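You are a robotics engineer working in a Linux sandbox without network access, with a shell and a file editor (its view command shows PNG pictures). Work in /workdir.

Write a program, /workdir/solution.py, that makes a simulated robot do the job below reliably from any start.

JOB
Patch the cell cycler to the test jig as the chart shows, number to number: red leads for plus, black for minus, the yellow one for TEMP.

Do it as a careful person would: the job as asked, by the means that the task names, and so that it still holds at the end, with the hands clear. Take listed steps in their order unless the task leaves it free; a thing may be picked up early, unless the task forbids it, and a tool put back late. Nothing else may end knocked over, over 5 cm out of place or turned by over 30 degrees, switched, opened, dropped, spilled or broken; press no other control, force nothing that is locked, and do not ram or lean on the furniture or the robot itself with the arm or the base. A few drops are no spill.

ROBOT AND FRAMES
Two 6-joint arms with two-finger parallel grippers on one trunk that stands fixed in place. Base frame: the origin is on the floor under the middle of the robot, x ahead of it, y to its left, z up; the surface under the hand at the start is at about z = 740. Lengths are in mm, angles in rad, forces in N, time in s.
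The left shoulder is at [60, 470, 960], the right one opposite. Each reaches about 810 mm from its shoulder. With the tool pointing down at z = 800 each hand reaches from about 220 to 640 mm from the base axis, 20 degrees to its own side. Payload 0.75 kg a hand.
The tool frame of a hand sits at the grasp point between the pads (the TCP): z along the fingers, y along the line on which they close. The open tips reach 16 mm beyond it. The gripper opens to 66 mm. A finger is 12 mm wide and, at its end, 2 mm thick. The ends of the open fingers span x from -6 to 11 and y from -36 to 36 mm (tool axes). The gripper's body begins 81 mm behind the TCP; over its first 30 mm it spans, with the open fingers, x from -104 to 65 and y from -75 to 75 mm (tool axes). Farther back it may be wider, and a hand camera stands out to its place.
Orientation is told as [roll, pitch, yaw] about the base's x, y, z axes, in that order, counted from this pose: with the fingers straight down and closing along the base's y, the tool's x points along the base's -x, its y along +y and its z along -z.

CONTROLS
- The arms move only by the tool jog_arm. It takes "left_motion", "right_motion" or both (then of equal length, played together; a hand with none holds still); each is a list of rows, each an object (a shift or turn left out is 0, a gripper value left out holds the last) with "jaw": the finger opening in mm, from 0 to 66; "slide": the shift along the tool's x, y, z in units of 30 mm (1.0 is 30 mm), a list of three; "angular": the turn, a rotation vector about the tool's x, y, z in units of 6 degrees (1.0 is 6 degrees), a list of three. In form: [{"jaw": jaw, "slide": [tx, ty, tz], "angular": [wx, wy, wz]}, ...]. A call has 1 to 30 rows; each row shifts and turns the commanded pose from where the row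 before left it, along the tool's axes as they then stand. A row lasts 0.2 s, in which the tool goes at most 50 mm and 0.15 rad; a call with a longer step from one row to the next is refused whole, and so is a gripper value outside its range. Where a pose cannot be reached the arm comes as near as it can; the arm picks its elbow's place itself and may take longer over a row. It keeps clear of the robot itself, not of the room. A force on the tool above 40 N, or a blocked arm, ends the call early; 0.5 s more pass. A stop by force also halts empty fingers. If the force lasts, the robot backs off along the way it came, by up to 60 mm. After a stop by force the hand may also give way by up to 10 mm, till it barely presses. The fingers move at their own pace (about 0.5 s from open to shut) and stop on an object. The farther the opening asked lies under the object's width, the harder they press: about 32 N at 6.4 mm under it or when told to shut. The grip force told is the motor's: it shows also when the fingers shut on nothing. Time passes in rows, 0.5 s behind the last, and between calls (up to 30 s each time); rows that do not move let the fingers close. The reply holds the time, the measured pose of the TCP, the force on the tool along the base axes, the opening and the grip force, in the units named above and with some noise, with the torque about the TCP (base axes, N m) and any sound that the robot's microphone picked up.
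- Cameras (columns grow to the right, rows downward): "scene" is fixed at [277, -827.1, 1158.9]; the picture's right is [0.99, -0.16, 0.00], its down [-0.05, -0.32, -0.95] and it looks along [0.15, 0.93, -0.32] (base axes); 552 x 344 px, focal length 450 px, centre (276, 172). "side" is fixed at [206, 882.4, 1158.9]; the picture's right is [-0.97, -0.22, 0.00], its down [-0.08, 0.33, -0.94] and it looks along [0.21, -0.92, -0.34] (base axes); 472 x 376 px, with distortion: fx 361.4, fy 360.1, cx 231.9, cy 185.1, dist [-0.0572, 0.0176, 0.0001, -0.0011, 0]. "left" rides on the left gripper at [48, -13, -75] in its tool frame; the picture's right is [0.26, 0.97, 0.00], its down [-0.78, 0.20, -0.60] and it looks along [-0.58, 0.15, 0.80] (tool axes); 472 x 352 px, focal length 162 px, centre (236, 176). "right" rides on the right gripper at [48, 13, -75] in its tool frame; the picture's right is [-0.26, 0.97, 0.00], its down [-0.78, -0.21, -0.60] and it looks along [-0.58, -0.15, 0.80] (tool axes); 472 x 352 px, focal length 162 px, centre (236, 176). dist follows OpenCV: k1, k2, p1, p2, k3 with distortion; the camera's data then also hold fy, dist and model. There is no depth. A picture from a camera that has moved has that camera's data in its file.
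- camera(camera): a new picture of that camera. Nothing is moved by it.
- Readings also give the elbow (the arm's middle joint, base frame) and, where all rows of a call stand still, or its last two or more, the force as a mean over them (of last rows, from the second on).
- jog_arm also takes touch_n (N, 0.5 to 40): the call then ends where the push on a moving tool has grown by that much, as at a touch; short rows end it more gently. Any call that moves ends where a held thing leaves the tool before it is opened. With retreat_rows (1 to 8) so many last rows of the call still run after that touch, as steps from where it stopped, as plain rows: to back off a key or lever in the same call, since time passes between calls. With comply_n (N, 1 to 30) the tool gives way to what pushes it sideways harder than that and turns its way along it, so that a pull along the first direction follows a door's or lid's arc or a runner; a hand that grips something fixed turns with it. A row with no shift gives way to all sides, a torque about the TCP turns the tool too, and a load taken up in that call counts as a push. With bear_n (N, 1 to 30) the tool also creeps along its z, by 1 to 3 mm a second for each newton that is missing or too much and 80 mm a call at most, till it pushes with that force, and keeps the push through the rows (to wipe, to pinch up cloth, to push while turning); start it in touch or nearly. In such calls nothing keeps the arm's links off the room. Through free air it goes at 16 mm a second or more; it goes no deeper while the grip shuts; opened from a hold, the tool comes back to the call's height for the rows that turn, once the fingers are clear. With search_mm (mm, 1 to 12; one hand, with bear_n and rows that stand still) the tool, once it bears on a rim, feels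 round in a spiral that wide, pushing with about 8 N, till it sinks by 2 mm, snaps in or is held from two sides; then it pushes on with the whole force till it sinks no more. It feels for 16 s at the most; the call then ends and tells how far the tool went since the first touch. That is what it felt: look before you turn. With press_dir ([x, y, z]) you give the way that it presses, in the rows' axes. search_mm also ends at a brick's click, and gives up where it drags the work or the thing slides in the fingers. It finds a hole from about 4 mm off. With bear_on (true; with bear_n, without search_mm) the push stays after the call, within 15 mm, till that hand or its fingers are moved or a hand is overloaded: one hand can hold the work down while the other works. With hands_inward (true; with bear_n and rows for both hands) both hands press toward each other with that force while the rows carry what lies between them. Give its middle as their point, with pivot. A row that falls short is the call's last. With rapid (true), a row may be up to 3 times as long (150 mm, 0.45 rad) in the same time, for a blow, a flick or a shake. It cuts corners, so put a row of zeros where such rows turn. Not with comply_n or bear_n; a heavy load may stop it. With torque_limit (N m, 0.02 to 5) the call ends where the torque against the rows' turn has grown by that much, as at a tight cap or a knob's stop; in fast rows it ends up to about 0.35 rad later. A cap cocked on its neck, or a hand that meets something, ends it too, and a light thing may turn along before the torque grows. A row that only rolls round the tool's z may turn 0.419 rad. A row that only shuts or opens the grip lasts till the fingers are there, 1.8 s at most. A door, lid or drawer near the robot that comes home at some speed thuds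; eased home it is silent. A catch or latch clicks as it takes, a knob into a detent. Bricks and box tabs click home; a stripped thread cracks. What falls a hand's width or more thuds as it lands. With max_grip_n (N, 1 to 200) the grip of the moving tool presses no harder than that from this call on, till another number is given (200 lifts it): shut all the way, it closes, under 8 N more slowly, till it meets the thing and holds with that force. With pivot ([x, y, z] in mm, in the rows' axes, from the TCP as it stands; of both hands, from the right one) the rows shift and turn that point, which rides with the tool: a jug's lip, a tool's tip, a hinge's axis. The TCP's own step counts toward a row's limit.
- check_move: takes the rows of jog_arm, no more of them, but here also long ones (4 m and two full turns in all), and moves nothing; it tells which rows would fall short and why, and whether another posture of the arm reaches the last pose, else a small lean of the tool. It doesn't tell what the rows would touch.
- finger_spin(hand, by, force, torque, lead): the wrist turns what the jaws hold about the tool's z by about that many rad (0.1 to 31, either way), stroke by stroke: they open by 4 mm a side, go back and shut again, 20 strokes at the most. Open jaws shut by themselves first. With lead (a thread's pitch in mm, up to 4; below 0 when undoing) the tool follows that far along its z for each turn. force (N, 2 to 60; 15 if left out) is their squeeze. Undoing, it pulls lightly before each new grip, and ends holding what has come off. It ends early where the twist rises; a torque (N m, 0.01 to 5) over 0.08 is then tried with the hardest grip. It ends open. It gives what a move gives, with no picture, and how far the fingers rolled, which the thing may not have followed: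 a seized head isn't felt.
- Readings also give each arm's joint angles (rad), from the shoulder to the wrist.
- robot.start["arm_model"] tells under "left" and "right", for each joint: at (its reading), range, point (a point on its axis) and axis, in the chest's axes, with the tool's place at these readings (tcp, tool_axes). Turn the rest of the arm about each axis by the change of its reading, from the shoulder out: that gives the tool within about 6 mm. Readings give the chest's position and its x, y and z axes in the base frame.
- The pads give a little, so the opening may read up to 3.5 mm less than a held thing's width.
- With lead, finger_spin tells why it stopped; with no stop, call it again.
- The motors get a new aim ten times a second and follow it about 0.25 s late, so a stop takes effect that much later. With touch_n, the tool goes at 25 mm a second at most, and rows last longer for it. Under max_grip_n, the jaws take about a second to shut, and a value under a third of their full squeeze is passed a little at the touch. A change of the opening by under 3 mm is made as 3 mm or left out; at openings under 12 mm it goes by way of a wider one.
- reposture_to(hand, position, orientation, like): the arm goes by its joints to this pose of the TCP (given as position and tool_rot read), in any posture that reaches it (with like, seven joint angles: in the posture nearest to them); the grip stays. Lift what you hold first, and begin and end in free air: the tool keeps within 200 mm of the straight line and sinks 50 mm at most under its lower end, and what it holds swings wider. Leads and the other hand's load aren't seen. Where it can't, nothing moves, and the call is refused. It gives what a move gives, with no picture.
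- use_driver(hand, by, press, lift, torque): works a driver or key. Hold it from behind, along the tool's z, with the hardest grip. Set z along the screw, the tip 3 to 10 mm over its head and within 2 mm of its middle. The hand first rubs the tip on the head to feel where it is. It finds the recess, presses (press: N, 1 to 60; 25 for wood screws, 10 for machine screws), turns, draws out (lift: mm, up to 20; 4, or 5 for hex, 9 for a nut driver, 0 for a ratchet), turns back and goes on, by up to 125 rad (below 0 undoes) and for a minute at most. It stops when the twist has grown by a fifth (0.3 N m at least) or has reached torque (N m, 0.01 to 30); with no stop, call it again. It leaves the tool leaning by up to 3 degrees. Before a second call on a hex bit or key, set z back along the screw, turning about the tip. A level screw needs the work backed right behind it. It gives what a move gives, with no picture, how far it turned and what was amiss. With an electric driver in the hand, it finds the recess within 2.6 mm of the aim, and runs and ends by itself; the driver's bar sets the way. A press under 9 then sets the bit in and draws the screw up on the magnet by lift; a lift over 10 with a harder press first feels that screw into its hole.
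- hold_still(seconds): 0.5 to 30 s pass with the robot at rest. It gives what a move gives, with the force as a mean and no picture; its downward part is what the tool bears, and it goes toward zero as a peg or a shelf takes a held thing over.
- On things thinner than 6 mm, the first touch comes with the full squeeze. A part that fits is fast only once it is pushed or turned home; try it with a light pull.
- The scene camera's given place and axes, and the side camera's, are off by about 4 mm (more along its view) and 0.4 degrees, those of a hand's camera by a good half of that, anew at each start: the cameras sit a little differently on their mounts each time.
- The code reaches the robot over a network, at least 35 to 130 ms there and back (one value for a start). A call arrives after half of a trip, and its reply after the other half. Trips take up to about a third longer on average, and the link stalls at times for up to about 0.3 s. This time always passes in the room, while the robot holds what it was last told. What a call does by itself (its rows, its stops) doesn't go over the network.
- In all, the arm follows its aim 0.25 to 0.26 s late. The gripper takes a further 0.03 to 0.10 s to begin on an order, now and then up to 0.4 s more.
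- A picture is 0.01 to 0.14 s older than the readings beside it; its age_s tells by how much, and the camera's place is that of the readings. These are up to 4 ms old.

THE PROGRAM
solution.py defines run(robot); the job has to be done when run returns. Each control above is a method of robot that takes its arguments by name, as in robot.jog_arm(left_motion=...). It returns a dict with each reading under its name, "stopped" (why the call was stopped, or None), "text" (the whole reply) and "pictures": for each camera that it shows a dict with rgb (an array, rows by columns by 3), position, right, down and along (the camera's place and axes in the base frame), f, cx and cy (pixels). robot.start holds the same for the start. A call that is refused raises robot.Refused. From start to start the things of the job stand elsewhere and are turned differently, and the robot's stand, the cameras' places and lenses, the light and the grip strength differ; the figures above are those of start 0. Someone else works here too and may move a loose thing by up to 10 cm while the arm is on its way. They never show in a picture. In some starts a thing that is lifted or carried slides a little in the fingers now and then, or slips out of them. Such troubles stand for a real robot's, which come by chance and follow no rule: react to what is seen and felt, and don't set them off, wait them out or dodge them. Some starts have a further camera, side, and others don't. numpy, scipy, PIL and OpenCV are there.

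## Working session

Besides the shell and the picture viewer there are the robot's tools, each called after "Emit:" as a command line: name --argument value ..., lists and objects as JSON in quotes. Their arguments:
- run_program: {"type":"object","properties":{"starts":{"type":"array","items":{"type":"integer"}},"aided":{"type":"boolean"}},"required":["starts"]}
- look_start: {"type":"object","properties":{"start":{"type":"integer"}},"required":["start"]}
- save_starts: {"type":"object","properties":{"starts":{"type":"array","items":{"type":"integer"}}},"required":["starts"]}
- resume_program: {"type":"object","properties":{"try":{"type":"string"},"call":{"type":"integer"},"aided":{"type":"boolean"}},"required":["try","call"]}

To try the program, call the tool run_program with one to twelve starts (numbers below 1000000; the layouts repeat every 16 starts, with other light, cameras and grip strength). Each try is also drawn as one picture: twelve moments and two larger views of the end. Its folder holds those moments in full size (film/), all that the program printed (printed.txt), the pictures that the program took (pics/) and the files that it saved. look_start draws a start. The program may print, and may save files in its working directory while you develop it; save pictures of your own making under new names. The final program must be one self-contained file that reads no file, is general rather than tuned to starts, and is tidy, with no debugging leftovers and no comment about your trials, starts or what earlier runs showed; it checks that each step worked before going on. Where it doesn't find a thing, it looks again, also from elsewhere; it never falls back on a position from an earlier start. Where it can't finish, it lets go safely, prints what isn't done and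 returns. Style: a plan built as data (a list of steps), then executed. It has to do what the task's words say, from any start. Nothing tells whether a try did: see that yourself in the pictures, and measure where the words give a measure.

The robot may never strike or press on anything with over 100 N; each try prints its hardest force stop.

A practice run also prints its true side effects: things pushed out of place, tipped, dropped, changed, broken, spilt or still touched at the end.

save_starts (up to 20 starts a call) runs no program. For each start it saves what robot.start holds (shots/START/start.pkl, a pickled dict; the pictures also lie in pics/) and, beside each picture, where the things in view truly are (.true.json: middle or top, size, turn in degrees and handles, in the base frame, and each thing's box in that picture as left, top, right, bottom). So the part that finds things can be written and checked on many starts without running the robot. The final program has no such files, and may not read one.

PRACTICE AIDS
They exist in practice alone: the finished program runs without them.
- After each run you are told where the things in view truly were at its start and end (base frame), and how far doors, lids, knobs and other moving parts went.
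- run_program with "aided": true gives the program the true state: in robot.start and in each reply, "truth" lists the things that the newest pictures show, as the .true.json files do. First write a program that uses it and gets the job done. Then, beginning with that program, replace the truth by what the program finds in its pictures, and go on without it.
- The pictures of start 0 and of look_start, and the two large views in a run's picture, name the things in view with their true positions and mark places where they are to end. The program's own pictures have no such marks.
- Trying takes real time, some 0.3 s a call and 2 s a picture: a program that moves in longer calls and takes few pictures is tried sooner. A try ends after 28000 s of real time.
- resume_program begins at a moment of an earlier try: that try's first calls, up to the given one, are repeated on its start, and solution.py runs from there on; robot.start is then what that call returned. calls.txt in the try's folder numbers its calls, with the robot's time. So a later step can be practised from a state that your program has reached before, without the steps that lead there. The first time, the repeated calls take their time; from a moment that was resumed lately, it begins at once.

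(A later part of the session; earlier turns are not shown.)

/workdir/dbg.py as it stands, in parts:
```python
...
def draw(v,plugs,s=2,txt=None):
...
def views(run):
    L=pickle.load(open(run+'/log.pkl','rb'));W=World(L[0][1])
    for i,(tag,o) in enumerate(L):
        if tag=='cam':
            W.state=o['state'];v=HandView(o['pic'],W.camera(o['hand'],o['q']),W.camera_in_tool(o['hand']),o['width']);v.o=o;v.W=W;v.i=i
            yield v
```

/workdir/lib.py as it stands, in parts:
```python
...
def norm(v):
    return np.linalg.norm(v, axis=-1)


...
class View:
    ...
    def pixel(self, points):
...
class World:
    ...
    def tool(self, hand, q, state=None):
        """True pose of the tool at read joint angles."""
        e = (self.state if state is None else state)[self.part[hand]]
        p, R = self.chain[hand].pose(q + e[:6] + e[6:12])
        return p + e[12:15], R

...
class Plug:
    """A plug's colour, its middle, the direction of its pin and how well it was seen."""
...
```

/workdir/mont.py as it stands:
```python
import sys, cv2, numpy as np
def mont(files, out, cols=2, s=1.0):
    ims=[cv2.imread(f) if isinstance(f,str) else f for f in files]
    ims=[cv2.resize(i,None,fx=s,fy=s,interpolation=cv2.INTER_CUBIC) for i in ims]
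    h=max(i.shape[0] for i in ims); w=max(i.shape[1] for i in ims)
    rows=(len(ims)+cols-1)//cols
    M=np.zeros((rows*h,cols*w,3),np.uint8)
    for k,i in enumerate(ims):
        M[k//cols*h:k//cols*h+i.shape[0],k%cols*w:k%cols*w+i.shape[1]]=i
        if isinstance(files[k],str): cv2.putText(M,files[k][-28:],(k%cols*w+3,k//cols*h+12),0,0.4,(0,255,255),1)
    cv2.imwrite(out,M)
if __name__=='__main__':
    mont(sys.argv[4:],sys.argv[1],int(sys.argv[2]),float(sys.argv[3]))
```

```bash
cd /workdir && cat dev.py r1.py mk.sh last.sh ed.py show.py
```

```text
import pickle,time,traceback,zlib
np.set_printoptions(precision=1,suppress=True,linewidth=200)
LOG=[];T0=time.time()
def wrap_(cls,name,after):
    f=getattr(cls,name)
    def g(s,*a,**k):
        r=f(s,*a,**k);after(s,r,*a,**k);return r
    setattr(cls,name,g)
def _look(s,v,*a,**k):
    if traceback.extract_stack()[-3].name in('seat',) and TRUTH:print('  true',len(LOG),truth(s.pose[0],25))
    v.tag=len(LOG);v.found=[]
    LOG.append(('cam',dict(pic=v.picture,hand=s.hand,q=s.q,state=s.world.state.copy(),width=s.opening,where=traceback.extract_stack()[-3].name,found=v.found,held=s.plug and vars(s.plug).copy(),call=CALLS[0],truth=list(TRUTH))))
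wrap_(Arm,'look',_look)
def _hang(v,p,c,near,*a):
    v.found.append(vars(p).copy());print('  hang',v.tag,p.centre,p.centre-near,(p.axis*57)[:2],round(p.score,2))
wrap_(HandView,'hanging_plug',_hang)
def _lying(v,P,*a):
    v.found+=[vars(p).copy() for p in P];print('  lying',v.tag,[(p.centre.round().astype(int).tolist(),round(np.degrees(p.yaw)),round(float(p.score),2)) for p in P])
wrap_(HandView,'lying_plugs',_lying)
def _h(p):return p and (np.array([p.centre@HELD_AXIS,p.centre[1],p.centre@HELD_DEPTH,p.axis[1]*57,p.axis@HELD_DEPTH*57]),round(float(p.score),2))
wrap_(Job,'grip',lambda s,r,arm,*a,**k:print('  grip',arm.hand,_h(arm.plug),arm.opening))
wrap_(Job,'check_grip',lambda s,r,arm,*a,**k:print('  check',len(LOG)-1,arm.hand,_h(arm.plug),arm.opening))
JOINTS=[]
wrap_(Arm,'read',lambda s,r,reply:hasattr(s,'aim') and JOINTS.append((s.hand,CALLS[0],s.q,s.aim,s.force,s.torque,[f.name for f in traceback.extract_stack()[-7:-2]])))
CALLS=[0];TRUTH=[];CP={}
class Spy:
    def __init__(s,r):s.r=r;s.start=r.start;s.Refused=r.Refused;LOG.append(('start',r.start))
    def __getattr__(s,n):
        def f(**k):
            try:o=getattr(s.r,n)(**k)
            except s.r.Refused as e:
                print('  REFUSED',n,str(e)[:200]);raise
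            CALLS[0]+=1
            if o.get('truth') and n=='camera':TRUTH[:]=o['truth'] if isinstance(o['truth'],list) else [o['truth']]
            if n!='camera':
                LOG.append((n,{a:b for a,b in o.items() if a not in('pictures','truth','text')}))
                x=[l for l in o['text'].split('\n') if not l.startswith(('the left tool went','the right tool went','stops so far','stopped in row','left_','right_','chest','time_s','left joints','right joints'))]
                if (x and x!=['heard: snap']) or (o['stopped'] and 'sank' not in o['stopped']):print('  NOTE',CALLS[0],n,o['stopped'],x)
            return o
        return f
def snap(robot,cams=('scene','side')):
    for k in cams:
        if k in robot.start['pictures']:LOG.append(('fixed',dict(pic=robot.camera(camera=k)['pictures'][k],name=k)))
def truth(near,r=60):
    return [(t['name'][0],t['centre'],t.get('yaw'),t.get('tilt')) for t in TRUTH if 'plug' in t.get('name','') and norm(np.array(t['centre'])-near)<r]
def _plain(x):
    if isinstance(x,Plug):return ('PLUG',dict(vars(x)))
    if isinstance(x,Arm):return ('ARM',x.hand)
    if isinstance(x,dict):return {_plain(k):_plain(v) for k,v in x.items()}
    if isinstance(x,list):return [_plain(v) for v in x]
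    return x
def _rich(x,j):
    if isinstance(x,tuple) and len(x)==2 and isinstance(x[0],str):
        if x[0]=='PLUG':
            p=Plug(None,None,None);vars(p).update(x[1]);return p
        if x[0]=='ARM':return j.arms[x[1]]
    if isinstance(x,dict):return {_rich(k,j):_rich(v,j) for k,v in x.items()}
    if isinstance(x,list):return [_rich(v,j) for v in x]
    return x
def _parts(j):return dict(job=j,world=j.world,**j.arms)
def checkpoint(j):
    CP[CALLS[0]]=pickle.dumps({n:{k:_plain(v) for k,v in vars(o).items() if k not in('robot','world','arms','chain','other','view')} for n,o in _parts(j).items()})
def begin(robot):
    robot=Spy(robot)
    if 'RESUME' not in globals():return robot,Job(robot)
    start,cp,CALLS[0]=pickle.loads(zlib.decompress(RESUME))
    robot.start=start;LOG[0]=('start',start);j=Job(robot)
    for n,d in pickle.loads(cp).items():vars(_parts(j)[n]).update({k:_rich(v,j) for k,v in d.items()})
    return robot,j
def finish():
    pickle.dump(JOINTS,open('joints.pkl','wb'));pickle.dump(CP,open('cp.pkl','wb'))
    print('real s',round(time.time()-T0));pickle.dump(LOG,open('log.pkl','wb'));print('\n'*3000)
def run(robot):
  robot,j=begin(robot)
  try:
    j.survey();fails=0
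    for name in '1+ 2+ 3+ 4+ TEMP 4- 3- 2- 1-'.split():
      while True:
        try:
          for st in (j.take_lead,j.take_other_end,j.regrip,j.carry,j.plug_in,j.let_go):
            print('==',name,st.__name__,CALLS[0]);checkpoint(j);st(name)
          break
        except Mishap as e:
          print('MISHAP',name,CALLS[0],len(LOG),e);snap(robot);[a.look() for a in j.arms.values()];fails+=1
          if fails>4:raise
          checkpoint(j);j.recover(name)
      a=j.arms['left'];a.travel([470,70,930],picking(-.25));a.jaw(66);a.look();j.park(a)
  except Exception:
    print(traceback.format_exc());snap(robot);[a.look() for a in j.arms.values()]
  finish()
# mk.sh script [run call]
cd /workdir; cat src/[1-5]*.py > lib.py; cat src/*.py dev.py $1 > solution.py
[ -n "$2" ] && python - $2 $3 <<'F'
import sys,pickle,glob,zlib,numpy as np
r=glob.glob('runs/'+sys.argv[1]+'*')[0];s=pickle.load(open(r+'/log.pkl','rb'))[0][1];s.pop('truth',None)
for p in s['pictures'].values():p['rgb']=np.zeros((2,2,3),np.uint8)
c=int(sys.argv[2]);open('solution.py','a').write('\nRESUME=%r\n'%zlib.compress(pickle.dumps((s,pickle.load(open(r+'/cp.pkl','rb'))[c],c))))
F
python -c "import solution"
# last.sh [exclude-regex]: printed text of the newest run(s)
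cd /workdir; n=$(ls runs | tail -1 | cut -c1-3)
for r in runs/$n*; do echo "#### $r"; grep -v '^$' $r/printed.txt | grep -Ev "${1:-rims}|\^\^" | cut -c1-${2:-260}; done
def sub(f,a,b,n=1):
    s=open(f).read();assert s.count(a)>=1,(f,a);assert n==0 or s.count(a)==n,(f,a,s.count(a));open(f,'w').write(s.replace(a,b))
def cut(f,a,z,b):
    s=open(f).read();i=s.index(a);j=s.index(z,i+1) if z else len(s);open(f,'w').write(s[:i]+b+s[j:])
G,Wd,P,A,J='src/10_geom.py','src/20_world.py','src/30_plugs.py','src/40_arms.py','src/50_job.py'
from dbg import *
# show.py run cols scale idx... (c suffix: crop round the fingers)
run=glob.glob('runs/'+sys.argv[1]+'*')[0];L=pickle.load(open(run+'/log.pkl','rb'));W=World(L[0][1]);ims=[]
if len(sys.argv)==2:
    print(' '.join('%d:%s'%(i,(o['hand'][0]+'.'+o['where'][:9]) if t=='cam' else o['name']) for i,(t,o) in enumerate(L) if t in('cam','fixed')));sys.exit()
s=float(sys.argv[3]);sel=[]
for a in sys.argv[4:]:
    c=a.endswith('!');a=a.rstrip('!')
    if a.lstrip('-').isdigit():
        a=int(a);sel.append(([i for i,(t,o) in enumerate(L) if t in('cam','fixed')][a] if a<0 else a,c))
    else:sel+=[(i,c) for i,(t,o) in enumerate(L) if t in('cam','fixed') and a in (o.get('where'),o.get('name'))]
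for i,c in sel:
    t,o=L[i]
    if t=='cam':
        W.state=o['state'];v=View(o['pic'],W.camera(o['hand'],o['q']));P=[Plug(**p) for p in o['found']]
        if o['held']:
            p,R=W.tool(o['hand'],o['q']);h=o['held'];P.append(Plug(h['colour'],p+R@h['centre'],R@h['axis'],h['score']))
    else:v=View(o['pic']);P=[]
    v.W=W if t=='cam' else None
    if c:
        im=draw(v,P,s*3);im=im[int(80*3*s):int(197*3*s),int(157*3*s):int(314*3*s)].copy();cv2.putText(im,str(i),(3,12),0,.45,(0,255,255))
    else:im=draw(v,P,s,str(i))
    ims.append(im)
mont(ims,'v/m.png',int(sys.argv[2]),1)
```

View /workdir/start0/pics/000_scene.png

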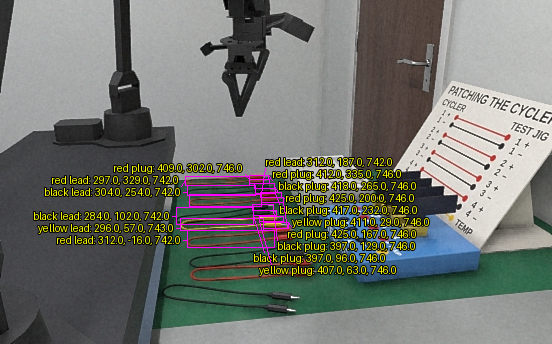

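```bash
cd /workdir && ls runs && ls runs/017_start0 runs/017_start0/film && cat dbg.py e1.py && python show.py 017_start0
```

```text
002_start0
003_start0
003_start1
004_start0
005_start0
006_start0
007_start0
008_start0
008_start3
009_start18
009_start19
009_start21
009_start23
009_start26
009_start31
010_start0
011_start0
011_start1
011_start2
012_start0
012_start1
013_start0
013_start1
014_start0
015_start0
016_start0
017_start0
017_start1
017_start2
017_start3
018_start3
019_start3
020_start3
runs/017_start0:
calls.txt
cp.pkl
film
film.png
joints.pkl
log.pkl
pics
printed.txt
solution.py

runs/017_start0/film:
00_0s.png
01_30s.png
02_66s.png
03_108s.png
04_137s.png
05_182s.png
06_232s.png
07_303s.png
08_384s.png
09_540s.png
10_622s.png
11_658s.png
from lib import *
import pickle,time,glob,sys
from mont import mont
np.set_printoptions(precision=2,suppress=True,linewidth=200)
def draw(v,plugs,s=2,txt=None):
    im=cv2.resize(np.asarray(v.picture['rgb'])[...,::-1].copy(),None,fx=s,fy=s,interpolation=cv2.INTER_CUBIC)
    f=lambda u:tuple(np.round((np.asarray(u)+.5)*s-.5).astype(int).clip(-5000,5000).tolist())
    for p in plugs:
        ac=unit(np.cross(p.axis,p.centre-v.p))
        for a,t,_,_ in OUTLINE.reshape(-1,4):cv2.circle(im,f(v.pixel(p.at(a)+t*ac)),int(s>3),(255,255,0),-1)
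        cv2.circle(im,f(v.pixel(p.at(26))),2,(255,0,255),-1);cv2.putText(im,'%s%d'%(p.colour[0],100*p.score),f(v.pixel(p.at(32))),0,.4,(0,255,255))
    if getattr(v,'W',None):
        for c in v.W.sockets():
            if v.depth(c)>20:
                for u in v.pixel(c+SOCKET_RADIUS*RING[::2]):cv2.circle(im,f(u),int(s>3),(0,255,0),-1)
    if txt:cv2.putText(im,txt,(3,12),0,.45,(0,255,255))
    return im
def views(run):
    L=pickle.load(open(run+'/log.pkl','rb'));W=World(L[0][1])
    for i,(tag,o) in enumerate(L):
        if tag=='cam':
            W.state=o['state'];v=HandView(o['pic'],W.camera(o['hand'],o['q']),W.camera_in_tool(o['hand']),o['width']);v.o=o;v.W=W;v.i=i
            yield v
def run(robot):
  robot,j=begin(robot)
  def go(tag,half,yaw,pitch=0,x=450):
    move({a:(np.array([x,90-half*a.inward,960-12*a.inward]),turn(pitch*Y)@plugging(yaw*a.inward)) for a in j.arms.values()})
    for k in range(2):
        snap(robot,('scene',))
        t=[t for t in TRUTH if t['name']=='red lead' and t['centre'][2]>880]
        print(tag,len(LOG)-1,[(np.array(q['centre'])-[x+8,90,960-36]).tolist() for q in t],[(np.array(q['corners'])-[x+8,90,960-36]).tolist() for q in t])
        if k==0:robot.hold_still(seconds=5)
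  try:
    go('in',136,.5);go('straight',136,0);go('out',136,-.4);go('straight',136,0);go('in',136,.7);go('straight',136,0)
    go('pitch',136,0,.6);go('straight',136,0);go('wide',160,0);go('straight',136,0);go('narrow',100,0);go('straight',136,0)
  except Exception:
    print(traceback.format_exc())
  finish()
7:l.survey 9:l.survey 11:l.survey 16:r.survey 18:r.survey 20:r.survey 26:l.take_lead 28:l.pick 30:l.pick 42:r.take_othe 44:r.take_othe 46:r.take_othe 48:r.take_othe 53:l.check_gri 54:r.check_gri 58:l.check_gri 60:l.seat 63:l.seat 66:l.seat 70:r.check_gri 72:r.seat 75:r.seat 78:r.seat 91:l.run 97:l.take_lead 99:l.pick 101:l.pick 111:r.take_othe 113:r.take_othe 115:r.take_othe 117:r.take_othe 122:l.check_gri 123:r.check_gri 127:l.check_gri 129:l.seat 133:r.check_gri 135:r.seat 138:r.seat 151:l.run 157:l.take_lead 159:l.pick 161:l.pick 172:r.take_othe 174:r.take_othe 176:r.take_othe 178:r.take_othe 183:l.check_gri 184:r.check_gri 188:l.check_gri 190:l.seat 193:l.seat 196:l.seat 203:r.check_gri 205:r.seat 218:l.run 224:l.take_lead 230:r.take_lead 232:r.pick 234:r.pick 246:l.take_othe 248:l.take_othe 250:l.take_othe 252:l.take_othe 257:l.check_gri 258:r.check_gri 262:l.check_gri 264:l.seat 267:l.seat 274:scene 275:side 276:l.run 277:r.run 286:l.take_othe 288:l.take_othe 289:scene 290:side 291:l.run 292:r.run 299:l.take_othe 301:l.take_othe 302:scene 303:side 304:l.run 305:r.run 312:l.take_othe 314:l.take_othe 315:scene 316:side 317:l.run 318:r.run 325:l.take_othe 327:l.take_othe 328:scene 329:side 330:l.run 331:r.run 332:scene 333:side 334:l.run 335:r.run
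```

```bash
cd /workdir && python show.py 017_start0 2 1.6 91 151 218 276 274 275
```

```text
(no output)
```

View /workdir/v/m.png

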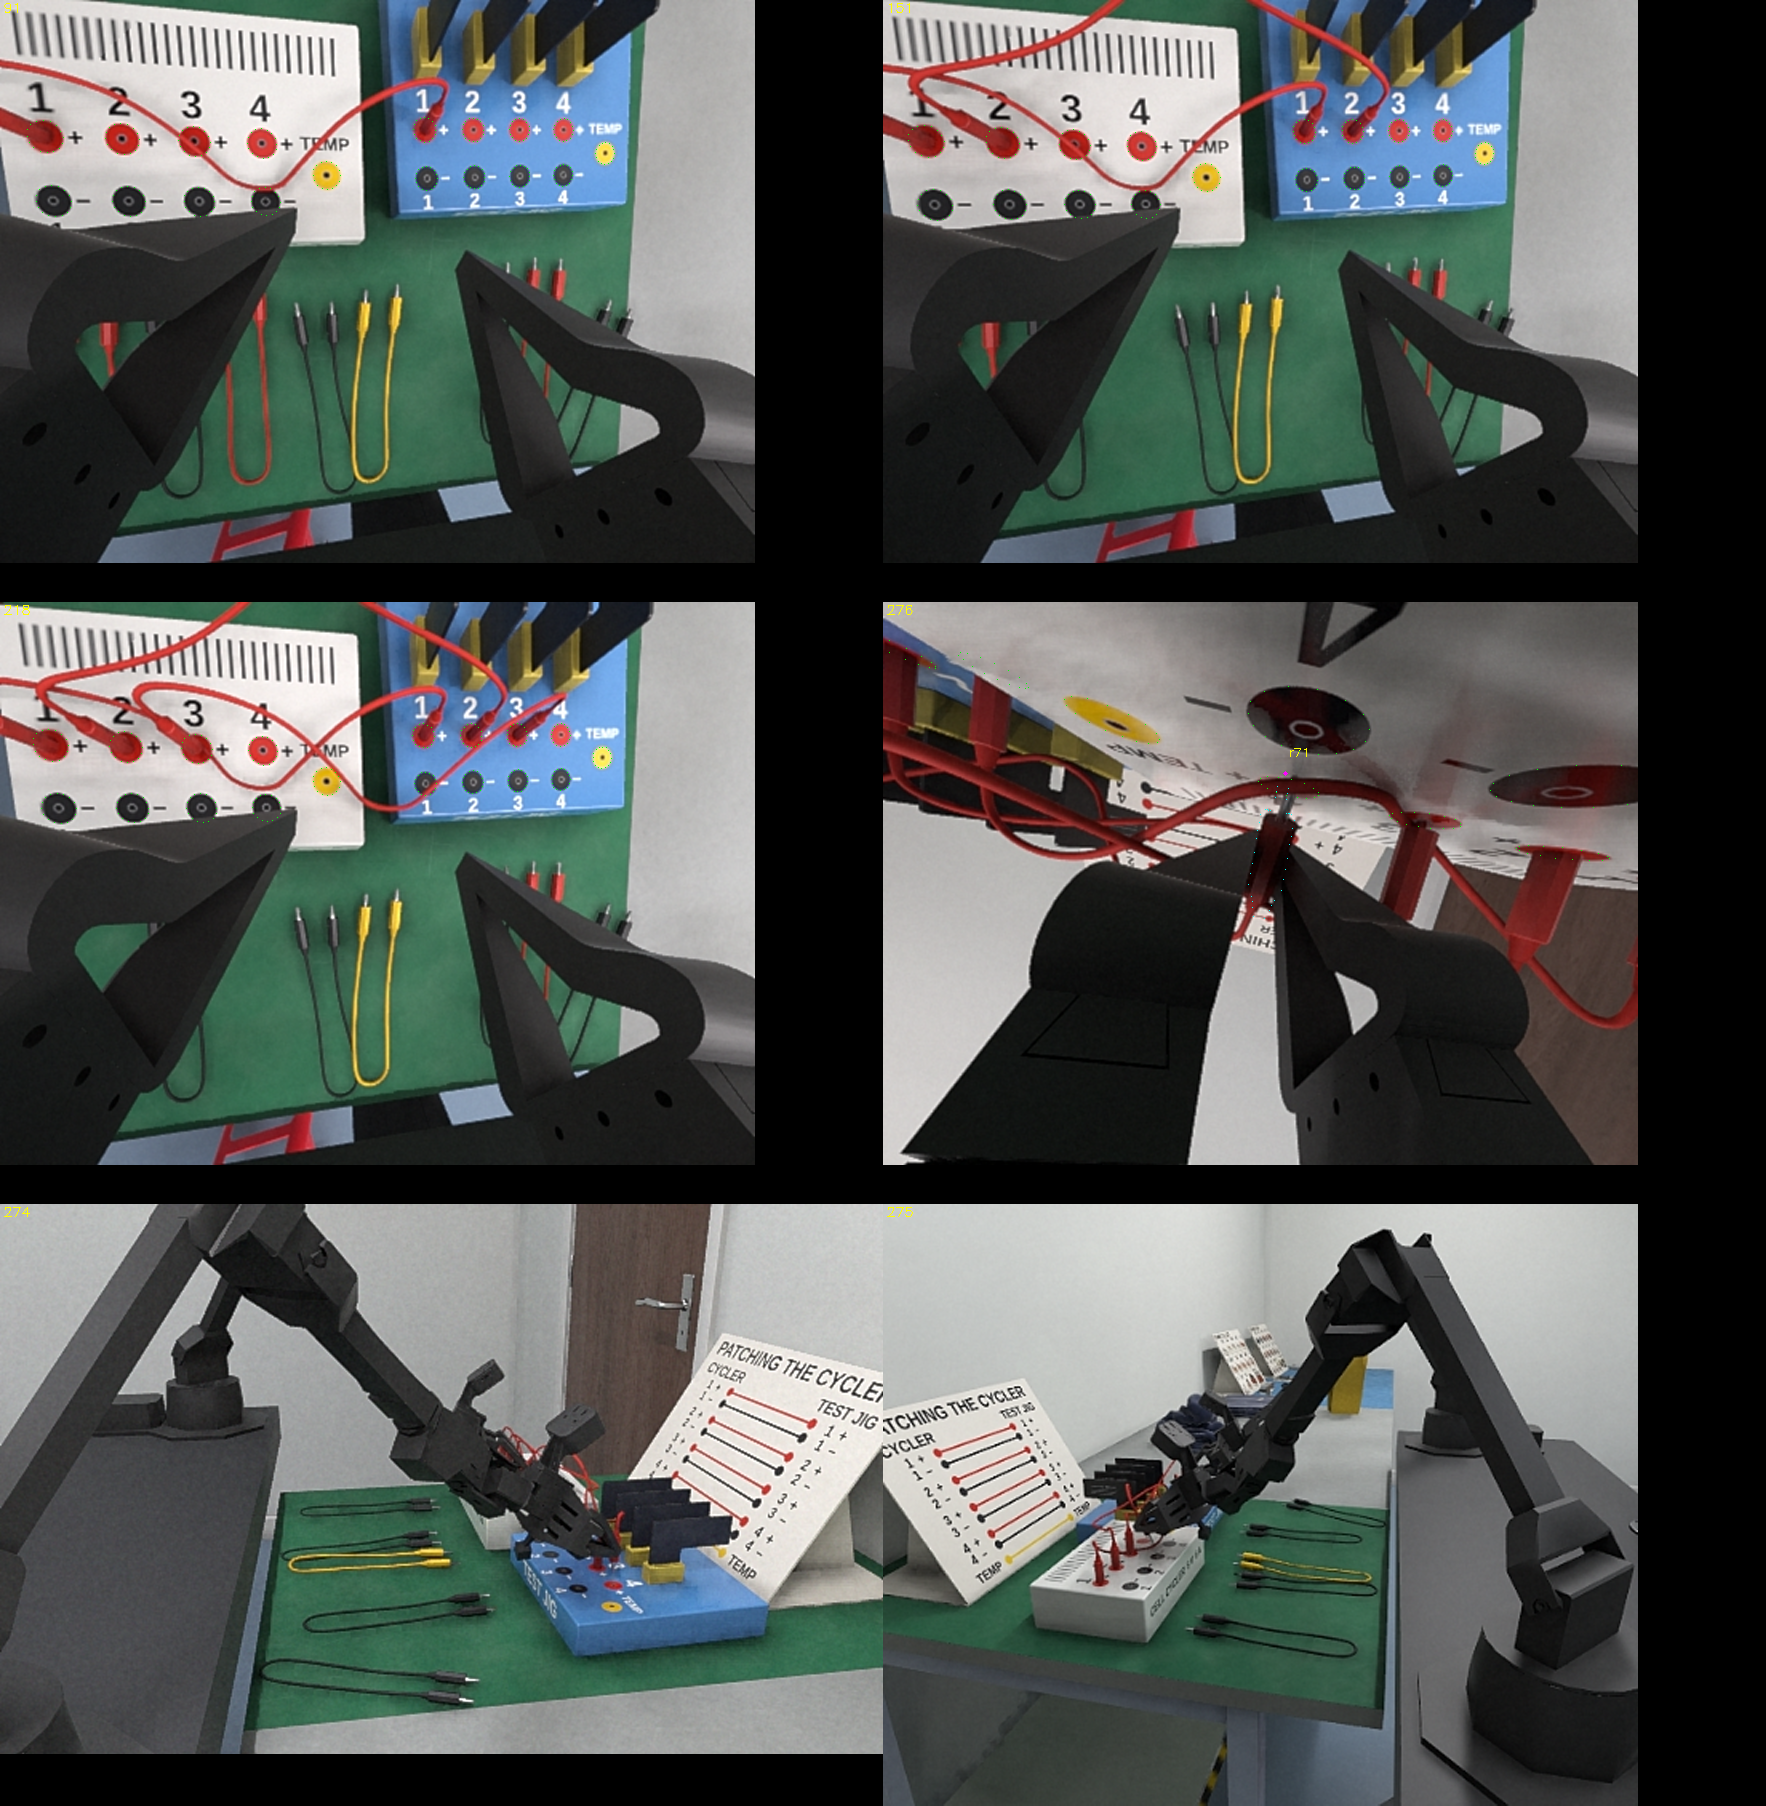

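```bash
cd /workdir && sh last.sh xxx 300 | head -30; python show.py 020; python show.py 020 3 1.1 2 5 8 14 26 32; grep -E 'lying|==.*take_lead' runs/017_start?/printed.txt | cut -c9-200 | head -70
```

```text
#### runs/020_start3
in 2 [[33.0, -9.0, 67.0]] [[[-1.0, 127.0, 62.0], [-7.0, -139.0, 37.0], [-7.0, -139.0, 37.0], [0.0, 127.0, 75.0]]]
in 4 [[33.0, -8.0, 64.0]] [[[-2.0, 128.0, 60.0], [-7.0, -139.0, 38.0], [-7.0, -139.0, 38.0], [-1.0, 127.0, 73.0]]]
straight 6 [[36.0, -6.0, 66.0]] [[[1.0, 132.0, 63.0], [-6.0, -142.0, 36.0], [-6.0, -142.0, 36.0], [10.0, 126.0, 81.0]]]
straight 8 [[37.0, -6.0, 66.0]] [[[1.0, 131.0, 64.0], [-6.0, -141.0, 37.0], [-6.0, -141.0, 37.0], [10.0, 125.0, 82.0]]]
out 10 [[35.0, -3.0, 64.0]] [[[-1.0, 134.0, 62.0], [-7.0, -143.0, 36.0], [-7.0, -143.0, 36.0], [15.0, 126.0, 76.0]]]
out 12 [[36.0, -3.0, 64.0]] [[[-1.0, 133.0, 62.0], [-7.0, -143.0, 36.0], [-7.0, -143.0, 36.0], [15.0, 125.0, 76.0]]]
straight 14 [[37.0, -4.0, 62.0]] [[[0.0, 131.0, 63.0], [-5.0, -141.0, 35.0], [-5.0, -141.0, 35.0], [9.0, 125.0, 81.0]]]
straight 16 [[37.0, -4.0, 62.0]] [[[0.0, 132.0, 63.0], [-5.0, -142.0, 35.0], [-5.0, -142.0, 35.0], [9.0, 126.0, 81.0]]]
  NOTE 127 jog_arm None ["left hand out of reach, approached as far as the arm can: row 8 (row 8: the arm can't take that pose from this posture; short by 9.0 mm and 0.087 rad)"]
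in 20 [[32.0, -6.0, 59.0]] [[[-1.0, 127.0, 63.0], [-7.0, -138.0, 38.0], [-7.0, -138.0, 38.0], [1.0, 127.0, 76.0]]]
in 22 [[32.0, -6.0, 60.0]] [[[0.0, 128.0, 63.0], [-7.0, -138.0, 38.0], [-7.0, -138.0, 38.0], [1.0, 128.0, 76.0]]]
straight 24 [[36.0, -4.0, 63.0]] [[[-7.0, -142.0, 36.0], [-7.0, -142.0, 36.0], [10.0, 127.0, 81.0], [1.0, 132.0, 63.0]]]
straight 26 [[37.0, -5.0, 63.0]] [[[-7.0, -141.0, 37.0], [-7.0, -141.0, 37.0], [11.0, 126.0, 82.0], [2.0, 131.0, 63.0]]]
pitch 28 [[47.0, -4.0, 34.0]] [[[7.0, 131.0, 54.0], [0.0, -142.0, 31.0], [17.0, -135.0, 48.0], [23.0, 128.0, 67.0]]]
pitch 30 [[48.0, -4.0, 34.0]] [[[8.0, 131.0, 55.0], [1.0, -142.0, 31.0], [17.0, -135.0, 48.0], [23.0, 128.0, 67.0]]]
straight 32 [[37.0, -4.0, 62.0]] [[[-7.0, -141.0, 35.0], [-7.0, -141.0, 35.0], [10.0, 126.0, 81.0], [1.0, 132.0, 63.0]]]
straight 34 [[36.0, -4.0, 59.0]] [[[-7.0, -141.0, 33.0], [-7.0, -141.0, 33.0], [9.0, 127.0, 79.0], [0.0, 133.0, 61.0]]]
wide 36 [[13.0, -4.0, 66.0]] [[[1.0, 155.0, 63.0], [-6.0, -166.0, 36.0], [-6.0, -166.0, 36.0], [4.0, 154.0, 80.0]]]
wide 38 [[12.0, -4.0, 66.0]] [[[1.0, 156.0, 62.0], [-6.0, -167.0, 36.0], [-6.0, -167.0, 36.0], [3.0, 155.0, 79.0]]]
straight 40 [[36.0, -4.0, 62.0]] [[[-7.0, -143.0, 36.0], [-7.0, -143.0, 36.0], [10.0, 126.0, 81.0], [1.0, 132.0, 63.0]]]
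straight 42 [[37.0, -4.0, 62.0]] [[[-7.0, -142.0, 37.0], [-7.0, -142.0, 37.0], [13.0, 123.0, 80.0], [1.0, 131.0, 64.0]]]
narrow 44 [[53.0, -4.0, 54.0]] [[[-5.0, -106.0, 36.0], [105.0, -27.0, 37.0], [106.0, 17.0, 35.0], [1.0, 96.0, 63.0]]]
narrow 46 [[54.0, -4.0, 54.0]] [[[-6.0, -105.0, 37.0], [105.0, -27.0, 36.0], [106.0, 17.0, 35.0], [1.0, 95.0, 63.0]]]
straight 48 [[37.0, -4.0, 60.0]] [[[-6.0, -142.0, 34.0], [-6.0, -142.0, 34.0], [10.0, 125.0, 80.0], [1.0, 131.0, 62.0]]]
straight 50 [[37.0, -4.0, 61.0]] [[[-6.0, -143.0, 35.0], [-6.0, -143.0, 35.0], [10.0, 126.0, 80.0], [1.0, 132.0, 62.0]]]
real s 294
2:scene 4:scene 6:scene 8:scene 10:scene 12:scene 14:scene 16:scene 20:scene 22:scene 24:scene 26:scene 28:scene 30:scene 32:scene 34:scene 36:scene 38:scene 40:scene 42:scene 44:scene 46:scene 48:scene 50:scene
_start0/printed.txt:== 1+ take_lead 22
_start0/printed.txt:  lying 26 [([433, 201, 746], -1, 1.16), ([432, -32, 746], 0, 1.14), ([432, 168, 746], -1, 1.13), ([432, 1, 746], 0, 1.12), ([419, 337, 746], -5, 1.21), ([417, 304, 746], -
_start0/printed.txt:  lying 28 [([433, 1, 746], 0, 1.23)]
_start0/printed.txt:  lying 30 [([433, 1, 746], 0, 1.23)]
_start0/printed.txt:== 2+ take_lead 93
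_start0/printed.txt:  lying 97 [([434, 202, 746], -1, 1.17), ([433, 169, 746], -1, 1.14), ([419, 337, 746], -6, 1.2), ([417, 304, 746], -5, 1.18)]
_start0/printed.txt:  lying 99 [([433, 170, 746], -2, 1.23)]
_start0/printed.txt:  lying 101 [([433, 170, 746], -2, 1.23)]
_start0/printed.txt:== 3+ take_lead 153
_start0/printed.txt:  lying 157 [([419, 338, 746], -5, 1.21), ([417, 305, 746], -5, 1.18)]
_start0/printed.txt:  lying 159 [([419, 337, 746], -5, 1.23)]
_start0/printed.txt:  lying 161 [([419, 337, 746], -5, 1.23)]
_start0/printed.txt:== 4+ take_lead 220
_start0/printed.txt:  lying 224 []
_start0/printed.txt:  lying 230 [([445, -130, 746], -3, 1.15), ([442, -163, 746], -3, 1.16)]
_start0/printed.txt:  lying 232 [([444, -130, 746], -4, 1.22)]
_start0/printed.txt:  lying 234 [([445, -131, 746], -4, 1.23)]
_start0/printed.txt:== 4+ take_lead 280
_start0/printed.txt:== 4+ take_lead 296
_start0/printed.txt:== 4+ take_lead 309
_start0/printed.txt:== 4+ take_lead 322
_start1/printed.txt:== 1+ take_lead 22
_start1/printed.txt:  lying 26 [([423, 334, 746], 0, 1.18), ([413, -31, 746], 1, 1.16), ([424, 301, 746], 0, 1.17), ([411, 2, 746], 0, 1.15), ([383, 167, 746], -3, 1.14), ([386, 200, 746], -4,
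_start1/printed.txt:  lying 28 [([412, 2, 746], 1, 1.23)]
_start1/printed.txt:  lying 30 [([412, 1, 746], 1, 1.23)]
_start1/printed.txt:== 2+ take_lead 82
_start1/printed.txt:  lying 86 [([424, 334, 746], 0, 1.18), ([424, 301, 746], -1, 1.16), ([384, 168, 746], -3, 1.15), ([387, 201, 746], -5, 1.15), ([394, -128, 746], -9, 1.15)]
_start1/printed.txt:  lying 88 [([384, 168, 746], -4, 1.22)]
_start1/printed.txt:  lying 90 [([383, 166, 746], -5, 1.22)]
_start1/printed.txt:== 3+ take_lead 142
_start1/printed.txt:  lying 146 [([424, 335, 746], 0, 1.19), ([424, 301, 746], -1, 1.17), ([393, -128, 746], -11, 1.12)]
_start1/printed.txt:  lying 148 [([424, 301, 746], 0, 1.22)]
_start1/printed.txt:  lying 150 [([423, 300, 746], 0, 1.22)]
_start1/printed.txt:== 3+ take_lead 205
_start1/printed.txt:== 3+ take_lead 219
_start1/printed.txt:== 3+ take_lead 232
_start1/printed.txt:== 3+ take_lead 243
_start2/printed.txt:== 1+ take_lead 22
_start2/printed.txt:  lying 26 [([433, 329, 746], 10, 1.13), ([429, -33, 746], 0, 1.1), ([438, 296, 746], 9, 1.12), ([416, 197, 746], -1, 1.09), ([429, 0, 746], 1, 1.09), ([415, 164, 746], -1,
_start2/printed.txt:  lying 28 [([429, 1, 746], 0, 1.19)]
_start2/printed.txt:  lying 30 [([429, 1, 746], 0, 1.21)]
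_start2/printed.txt:== 2+ take_lead 79
_start2/printed.txt:  lying 83 [([437, 298, 746], 10, 1.12), ([431, 330, 746], 10, 1.13), ([415, 198, 746], -2, 1.07), ([414, 165, 746], -1, 1.07)]
_start2/printed.txt:  lying 85 [([413, 164, 746], -1, 1.18)]
_start2/printed.txt:  lying 87 [([413, 164, 746], -2, 1.17)]
_start2/printed.txt:== 3+ take_lead 147
_start2/printed.txt:  lying 151 [([431, 330, 746], 9, 1.13), ([437, 298, 746], 10, 1.11)]
_start2/printed.txt:  lying 153 [([437, 298, 746], 10, 1.18)]
_start2/printed.txt:  lying 155 [([436, 297, 746], 9, 1.19)]
_start2/printed.txt:== 3+ take_lead 193
_start2/printed.txt:== 3+ take_lead 207
_start2/printed.txt:== 3+ take_lead 218
_start2/printed.txt:== 3+ take_lead 229
_start3/printed.txt:== 1+ take_lead 22
_start3/printed.txt:  lying 26 [([397, 336, 746], -3, 1.21), ([427, 210, 746], 2, 1.17), ([382, -35, 746], 3, 1.16), ([381, -1, 746], 3, 1.15), ([395, 302, 746], -4, 1.19), ([427, 176, 746], 1
_start3/printed.txt:  lying 28 [([380, -2, 746], 3, 1.24)]
_start3/printed.txt:  lying 30 [([380, -2, 746], 3, 1.25)]
_start3/printed.txt:== 2+ take_lead 84
_start3/printed.txt:  lying 88 [([397, 336, 746], -3, 1.22), ([427, 210, 746], 2, 1.17), ([428, 177, 746], 2, 1.16), ([396, 303, 746], -3, 1.19)]
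_start3/printed.txt:  lying 90 [([428, 177, 746], 2, 1.23)]
_start3/printed.txt:  lying 92 [([428, 177, 746], 2, 1.07)]Traceback (most recent call last):
  File "/workdir/show.py", line 18, in <module>
    else:v=View(o['pic']);P=[]
                ~^^^^^^^
KeyError: 'pic'
```

View /workdir/v/m.png

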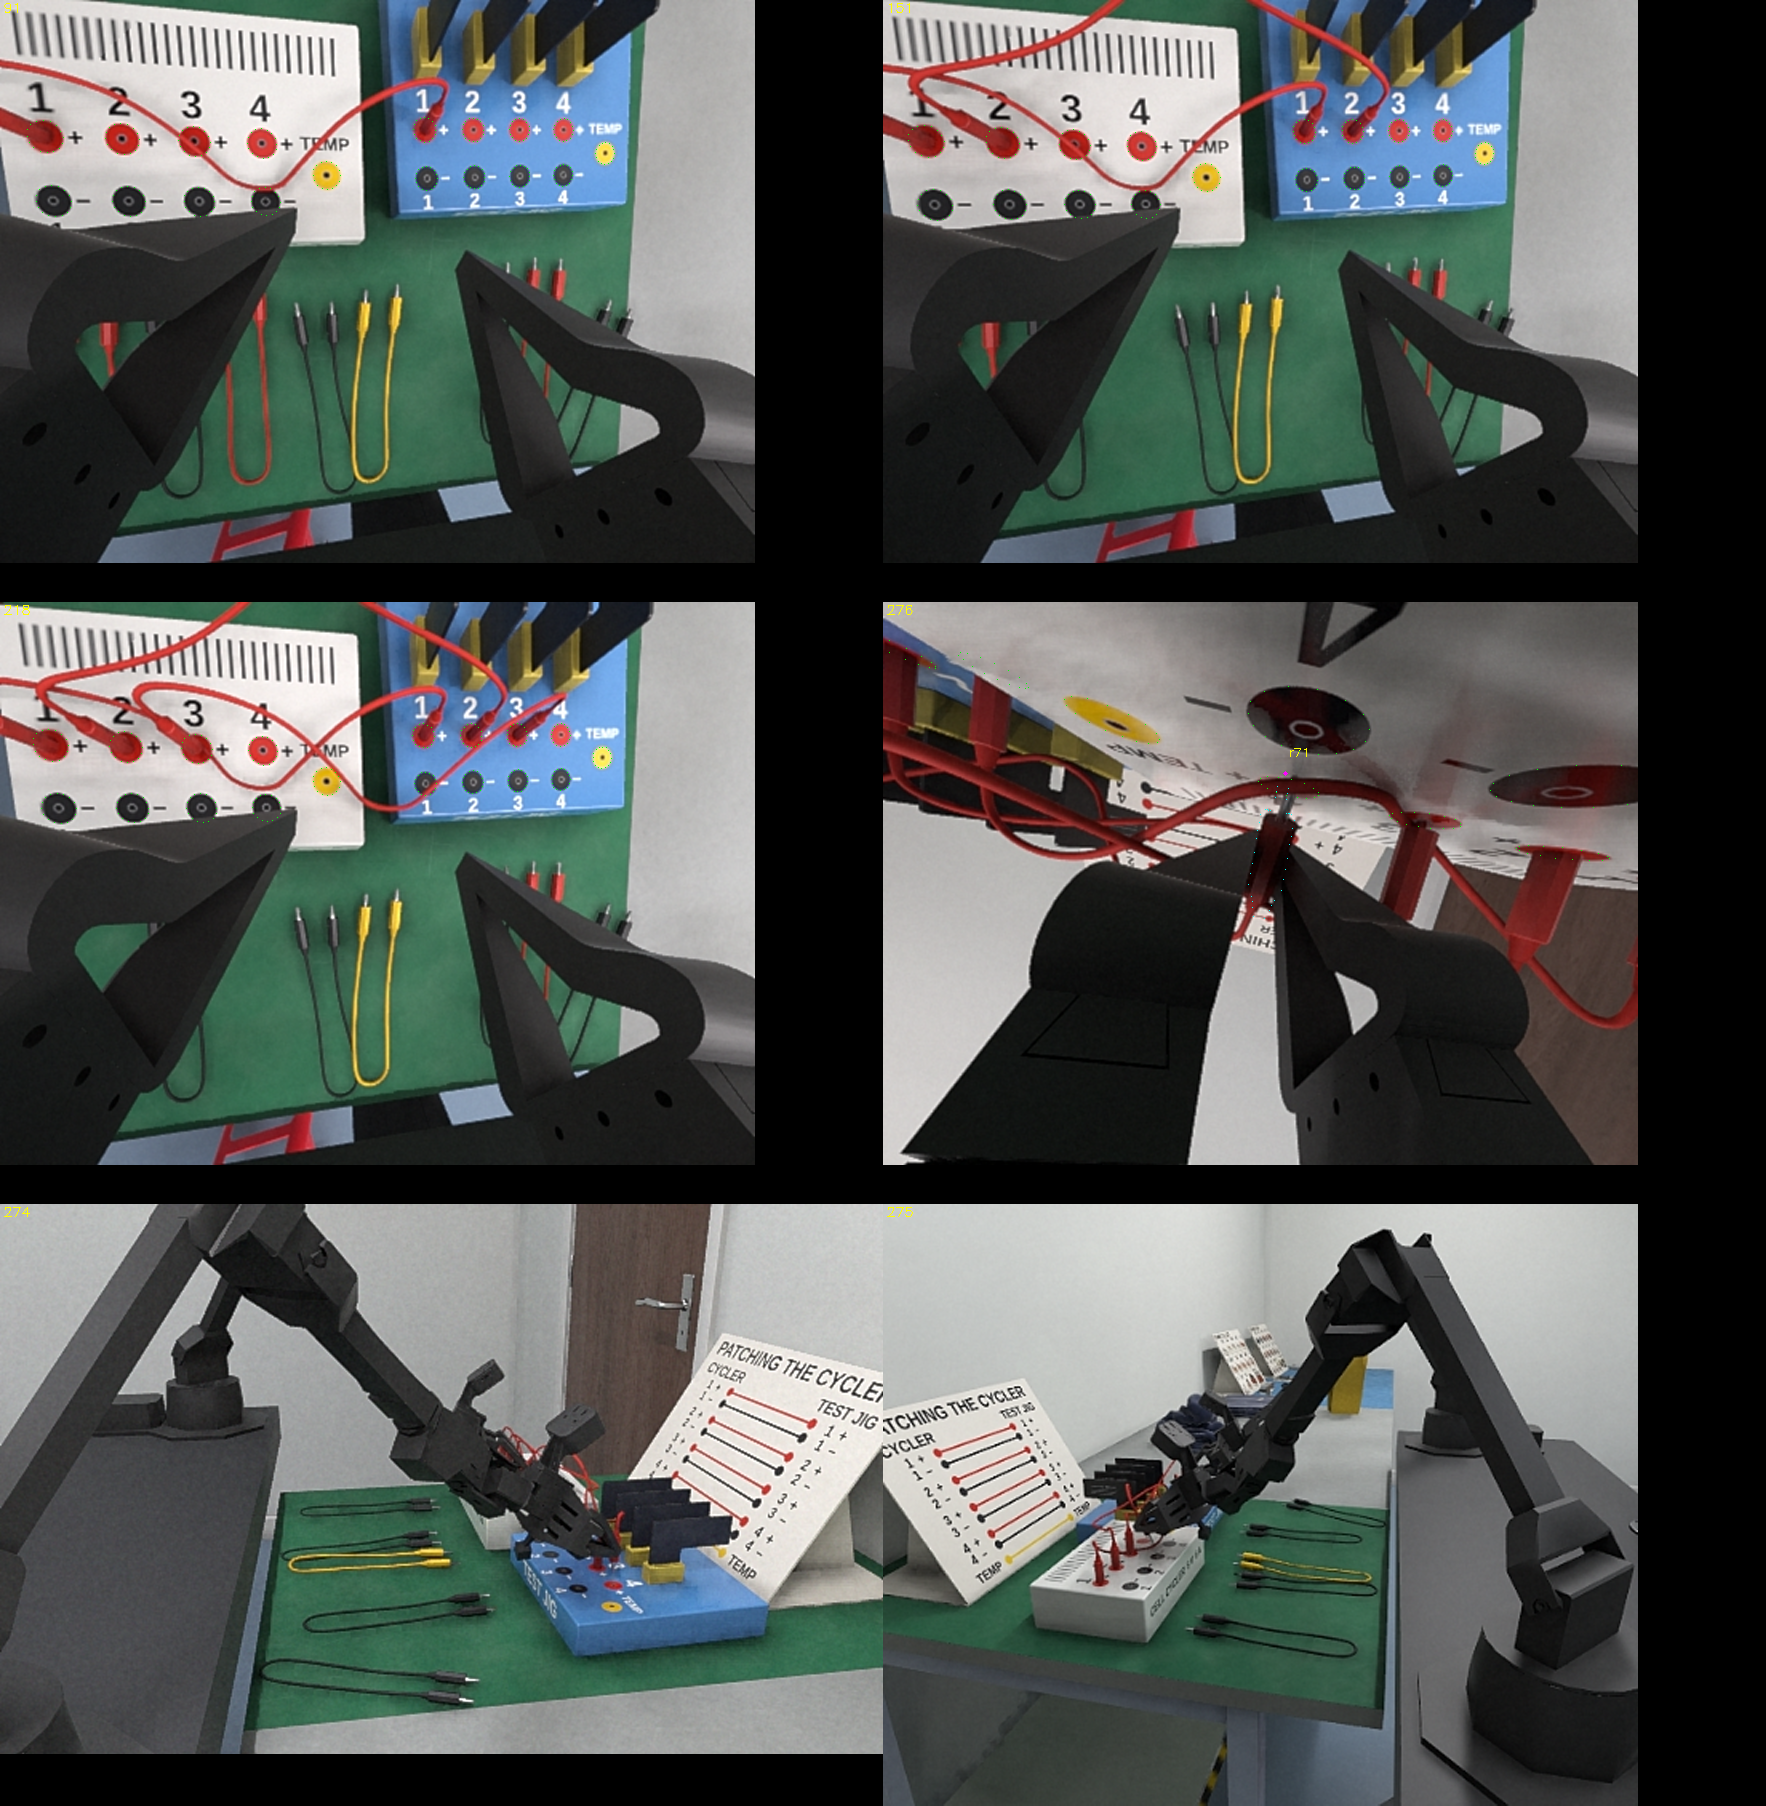

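```bash
cd /workdir && sed -n '/^def run(robot)/,/finish()/p' runs/019_start3/solution.py | cut -c1-250; grep -v '^$' runs/019_start3/printed.txt | cut -c1-200 | head -50; python - <<'E'
import pickle
s=pickle.load(open('runs/017_start0/log.pkl','rb'))[0][1]
print(s['arm_model']['left']['range'])
E
```

```text
def run(robot):
  robot,j=begin(robot);name='2+'
  try:
    for n,err in enumerate([[0,0,0],[0,1.5,0],[-2,0,0],[2,0,0],[1,-1.5,0],[-3,0,0],[3,0,0]]):
      for a in j.arms.values():trial(j,a,name,err,.2)
  except Exception:
    print(traceback.format_exc())
  finish()
  check 2 left (array([ 9.6, -0.1,  8.5,  0.7,  0.1]), 0.82) 10.1
left [0, 0, 0] 0.2 (551 231 835; 0) [0.2 0.4 1.7] t10 (551 231 823; 3) [  1.2   0.  -10.1] -0.2 centred (552 231 820; 0) [  0.9  -0.  -13.3] 0.9 pressed (552 231 819; 1) [  0.9   0.  -14.3] 
  NOTE 132 jog_arm None ['heard: pop']
  check 16 right (array([10.7, -0.3,  6.9, -0.1,  0.8]), 0.85) 10.1
right [0, 0, 0] 0.2 (577 -31 813; 1) [ 1.2 -0.7  4. ] t8 (578 -31 799; 4) [  3.6  -0.5 -10.2] 2.1 centred (578 -30 799; 2) [  2.8  -0.8 -10.2] 2.4 pressed (578 -30 798; 2) [  2.9  -0.8 -10.6] 
  check 30 left (array([ 9.5,  0.5,  8.5, -0.9,  0.1]), 0.85) 10.1
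left [0, 1.5, 0] 0.2 (550 233 835; 5) [-0.2  1.5  2.2] t9 (548 232 826; 7) [-1.4  0.1 -6.5] -2.3 centred (549 232 824; 3) [-0.7  0.  -9. ] -0.7 pressed (549 232 823; 2) [-0.6  0.  -9.9] 
  check 44 right (array([10.1, -0.4,  6.9, -0.4,  0.8]), 0.85) 10.1
right [0, 1.5, 0] 0.2 (573 -34 806; 3) [-0.3 -0.9 -0.6] t4 (573 -34 799; 2) [ 0.7 -0.1 -8. ] -0.3 centred (574 -33 799; 1) [ 1.5 -0.2 -8.9] 1.1 pressed (574 -33 798; 2) [ 2.2 -0.3 -9.5] 
  check 58 left (array([ 9.3, -0.1,  8.5, -1. ,  0.1]), 0.83) 10.1
left [-2, 0, 0] 0.2 (549 233 835; 8) [-1.4  1.   1.7] t10 (558 242 832; 22) [ 8.3  9.4 -2.8] 7.6 centred (554 241 829; 31) [ 3.2  8.7 -5.7] 3.1 pressed (554 240 829; 31) [ 3.2  8.5 -5.8] 
  check 72 right (array([10.3, -0.3,  6.9,  0.4,  0.8]), 0.84) 10.1
right [-2, 0, 0] 0.2 (569 -34 811; 0) [-2.1  0.6  2.8] t18 (569 -35 808; 3) [-0.7 -0.2 -5.6] -1.7 centred (572 -34 807; 8) [ 1.4 -0.1 -6.7] 1.0 pressed (572 -34 807; 9) [ 2.  -0.1 -7. ] 
  check 86 left (array([ 5.9,  0.5,  8.5, -3.4,  0.1]), 0.63) 10.1
left [2, 0, 0] 0.2 (551 233 833; 32) [1.3 0.6 1.1] t7 (546 233 823; 53) [-3.5  0.  -9. ] -4.2 centred (549 232 819; 66) [ -1.5  -1.2 -14.4] -1.4 pressed (549 232 818; 66) [ -1.3  -1.3 -14.8] 
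Traceback (most recent call last):
  File "solution.py", line 997, in run
    for a in j.arms.values():trial(j,a,name,err,.2)
                             ~~~~~^^^^^^^^^^^^^^^^^
  File "solution.py", line 984, in trial
    a.move(*j.over(a,name,off+12*Z));j.check_grip(a)
                                     ~~~~~~~~~~~~^^^
  File "solution.py", line 912, in g
    r=f(s,*a,**k);after(s,r,*a,**k);return r
  File "solution.py", line 787, in check_grip
    raise Mishap('a plug has shifted in the fingers')
<run_path>.Mishap: a plug has shifted in the fingers
real s 235
[[-3.05433, 3.05433], [-1.81514, 1.22173], [0.0, 0.0], [0.03491, 3.10669], [-3.05433, 3.05433], [-1.8326, 2.19911], [-3.05433, 3.05433]]
```

```bash
cd /workdir && cat > t6.py <<'E'
from dbg import *
ims=[]
for run in sorted(glob.glob('runs/017*')):
    last={}
    for v in views(run):
        o=v.o;h=o['hand'];oh='left' if h=='right' else 'right'
        if o['held']:
            p,R=v.W.tool(h,o['q']);d=o['held'];last[h]=(v,Plug(d['colour'],p+R@d['centre'],R@d['axis']))
            if oh in last and last[oh][0].i==v.i-1 and o['where']=='check_grip':
                for a,b in ((h,oh),(oh,h)):
                    w,pl=last[a][0],last[b][1];u=w.pixel(pl.centre);print(run[-6:],w.i,a,u,norm(pl.centre-w.p))
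                    w.W=None;im=draw(w,[pl],5);im=cv2.copyMakeBorder(im,400,400,400,400,0);x,y=np.clip(u*5+400,200,[2900,2300]).astype(int)
                    ims.append(im[y-180:y+180,x-130:x+130][::-1,::-1].copy())
mont(ims[:18],'v/m.png',6,1)
E
python t6.py
```

```text
start0 54 right [603.86  99.73] 297.4214777707567
start0 53 left [-308.26  -15.01] 283.47065891228135
start0 123 right [648.97  92.51] 289.50467090838805
start0 122 left [-174.51   23.82] 288.1314940463685
start0 184 right [739.23  80.27] 287.91563086067407
start0 183 left [-115.77   44.18] 298.17197248714393
start0 258 right [874.3   50.24] 283.37375446222717
start0 257 left [-66.43  63.29] 304.6868334241419
start1 52 right [571.42  99.94] 307.48320894497573
start1 51 left [-416.53  -45.36] 288.4229640933086
start1 112 right [597.69 103.42] 304.99446019083115
start1 111 left [-283.33  -12.3 ] 294.89342425251505
start1 173 right [634.79  87.73] 302.12241071552853
start1 172 left [-197.42   26.97] 300.8141805377279
start2 52 right [502.15 121.2 ] 309.927888609167
start2 51 left [-824.07 -206.81] 274.3457037918001
start2 111 right [543.65 115.02] 309.89806901130686
start2 110 left [-403.38  -57.75] 287.36748237508806
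start2 178 right [585.24  99.1 ] 304.9076150734524
start2 177 left [-245.75    6.41] 294.5714593948917
start3 54 right [576.67 107.26] 291.95194912604615
start3 53 left [-284.22  -24.93] 279.2218860940997
start3 115 right [614.09 103.12] 285.15784526792794
start3 114 left [-178.19   14.21] 283.6830788823972
```

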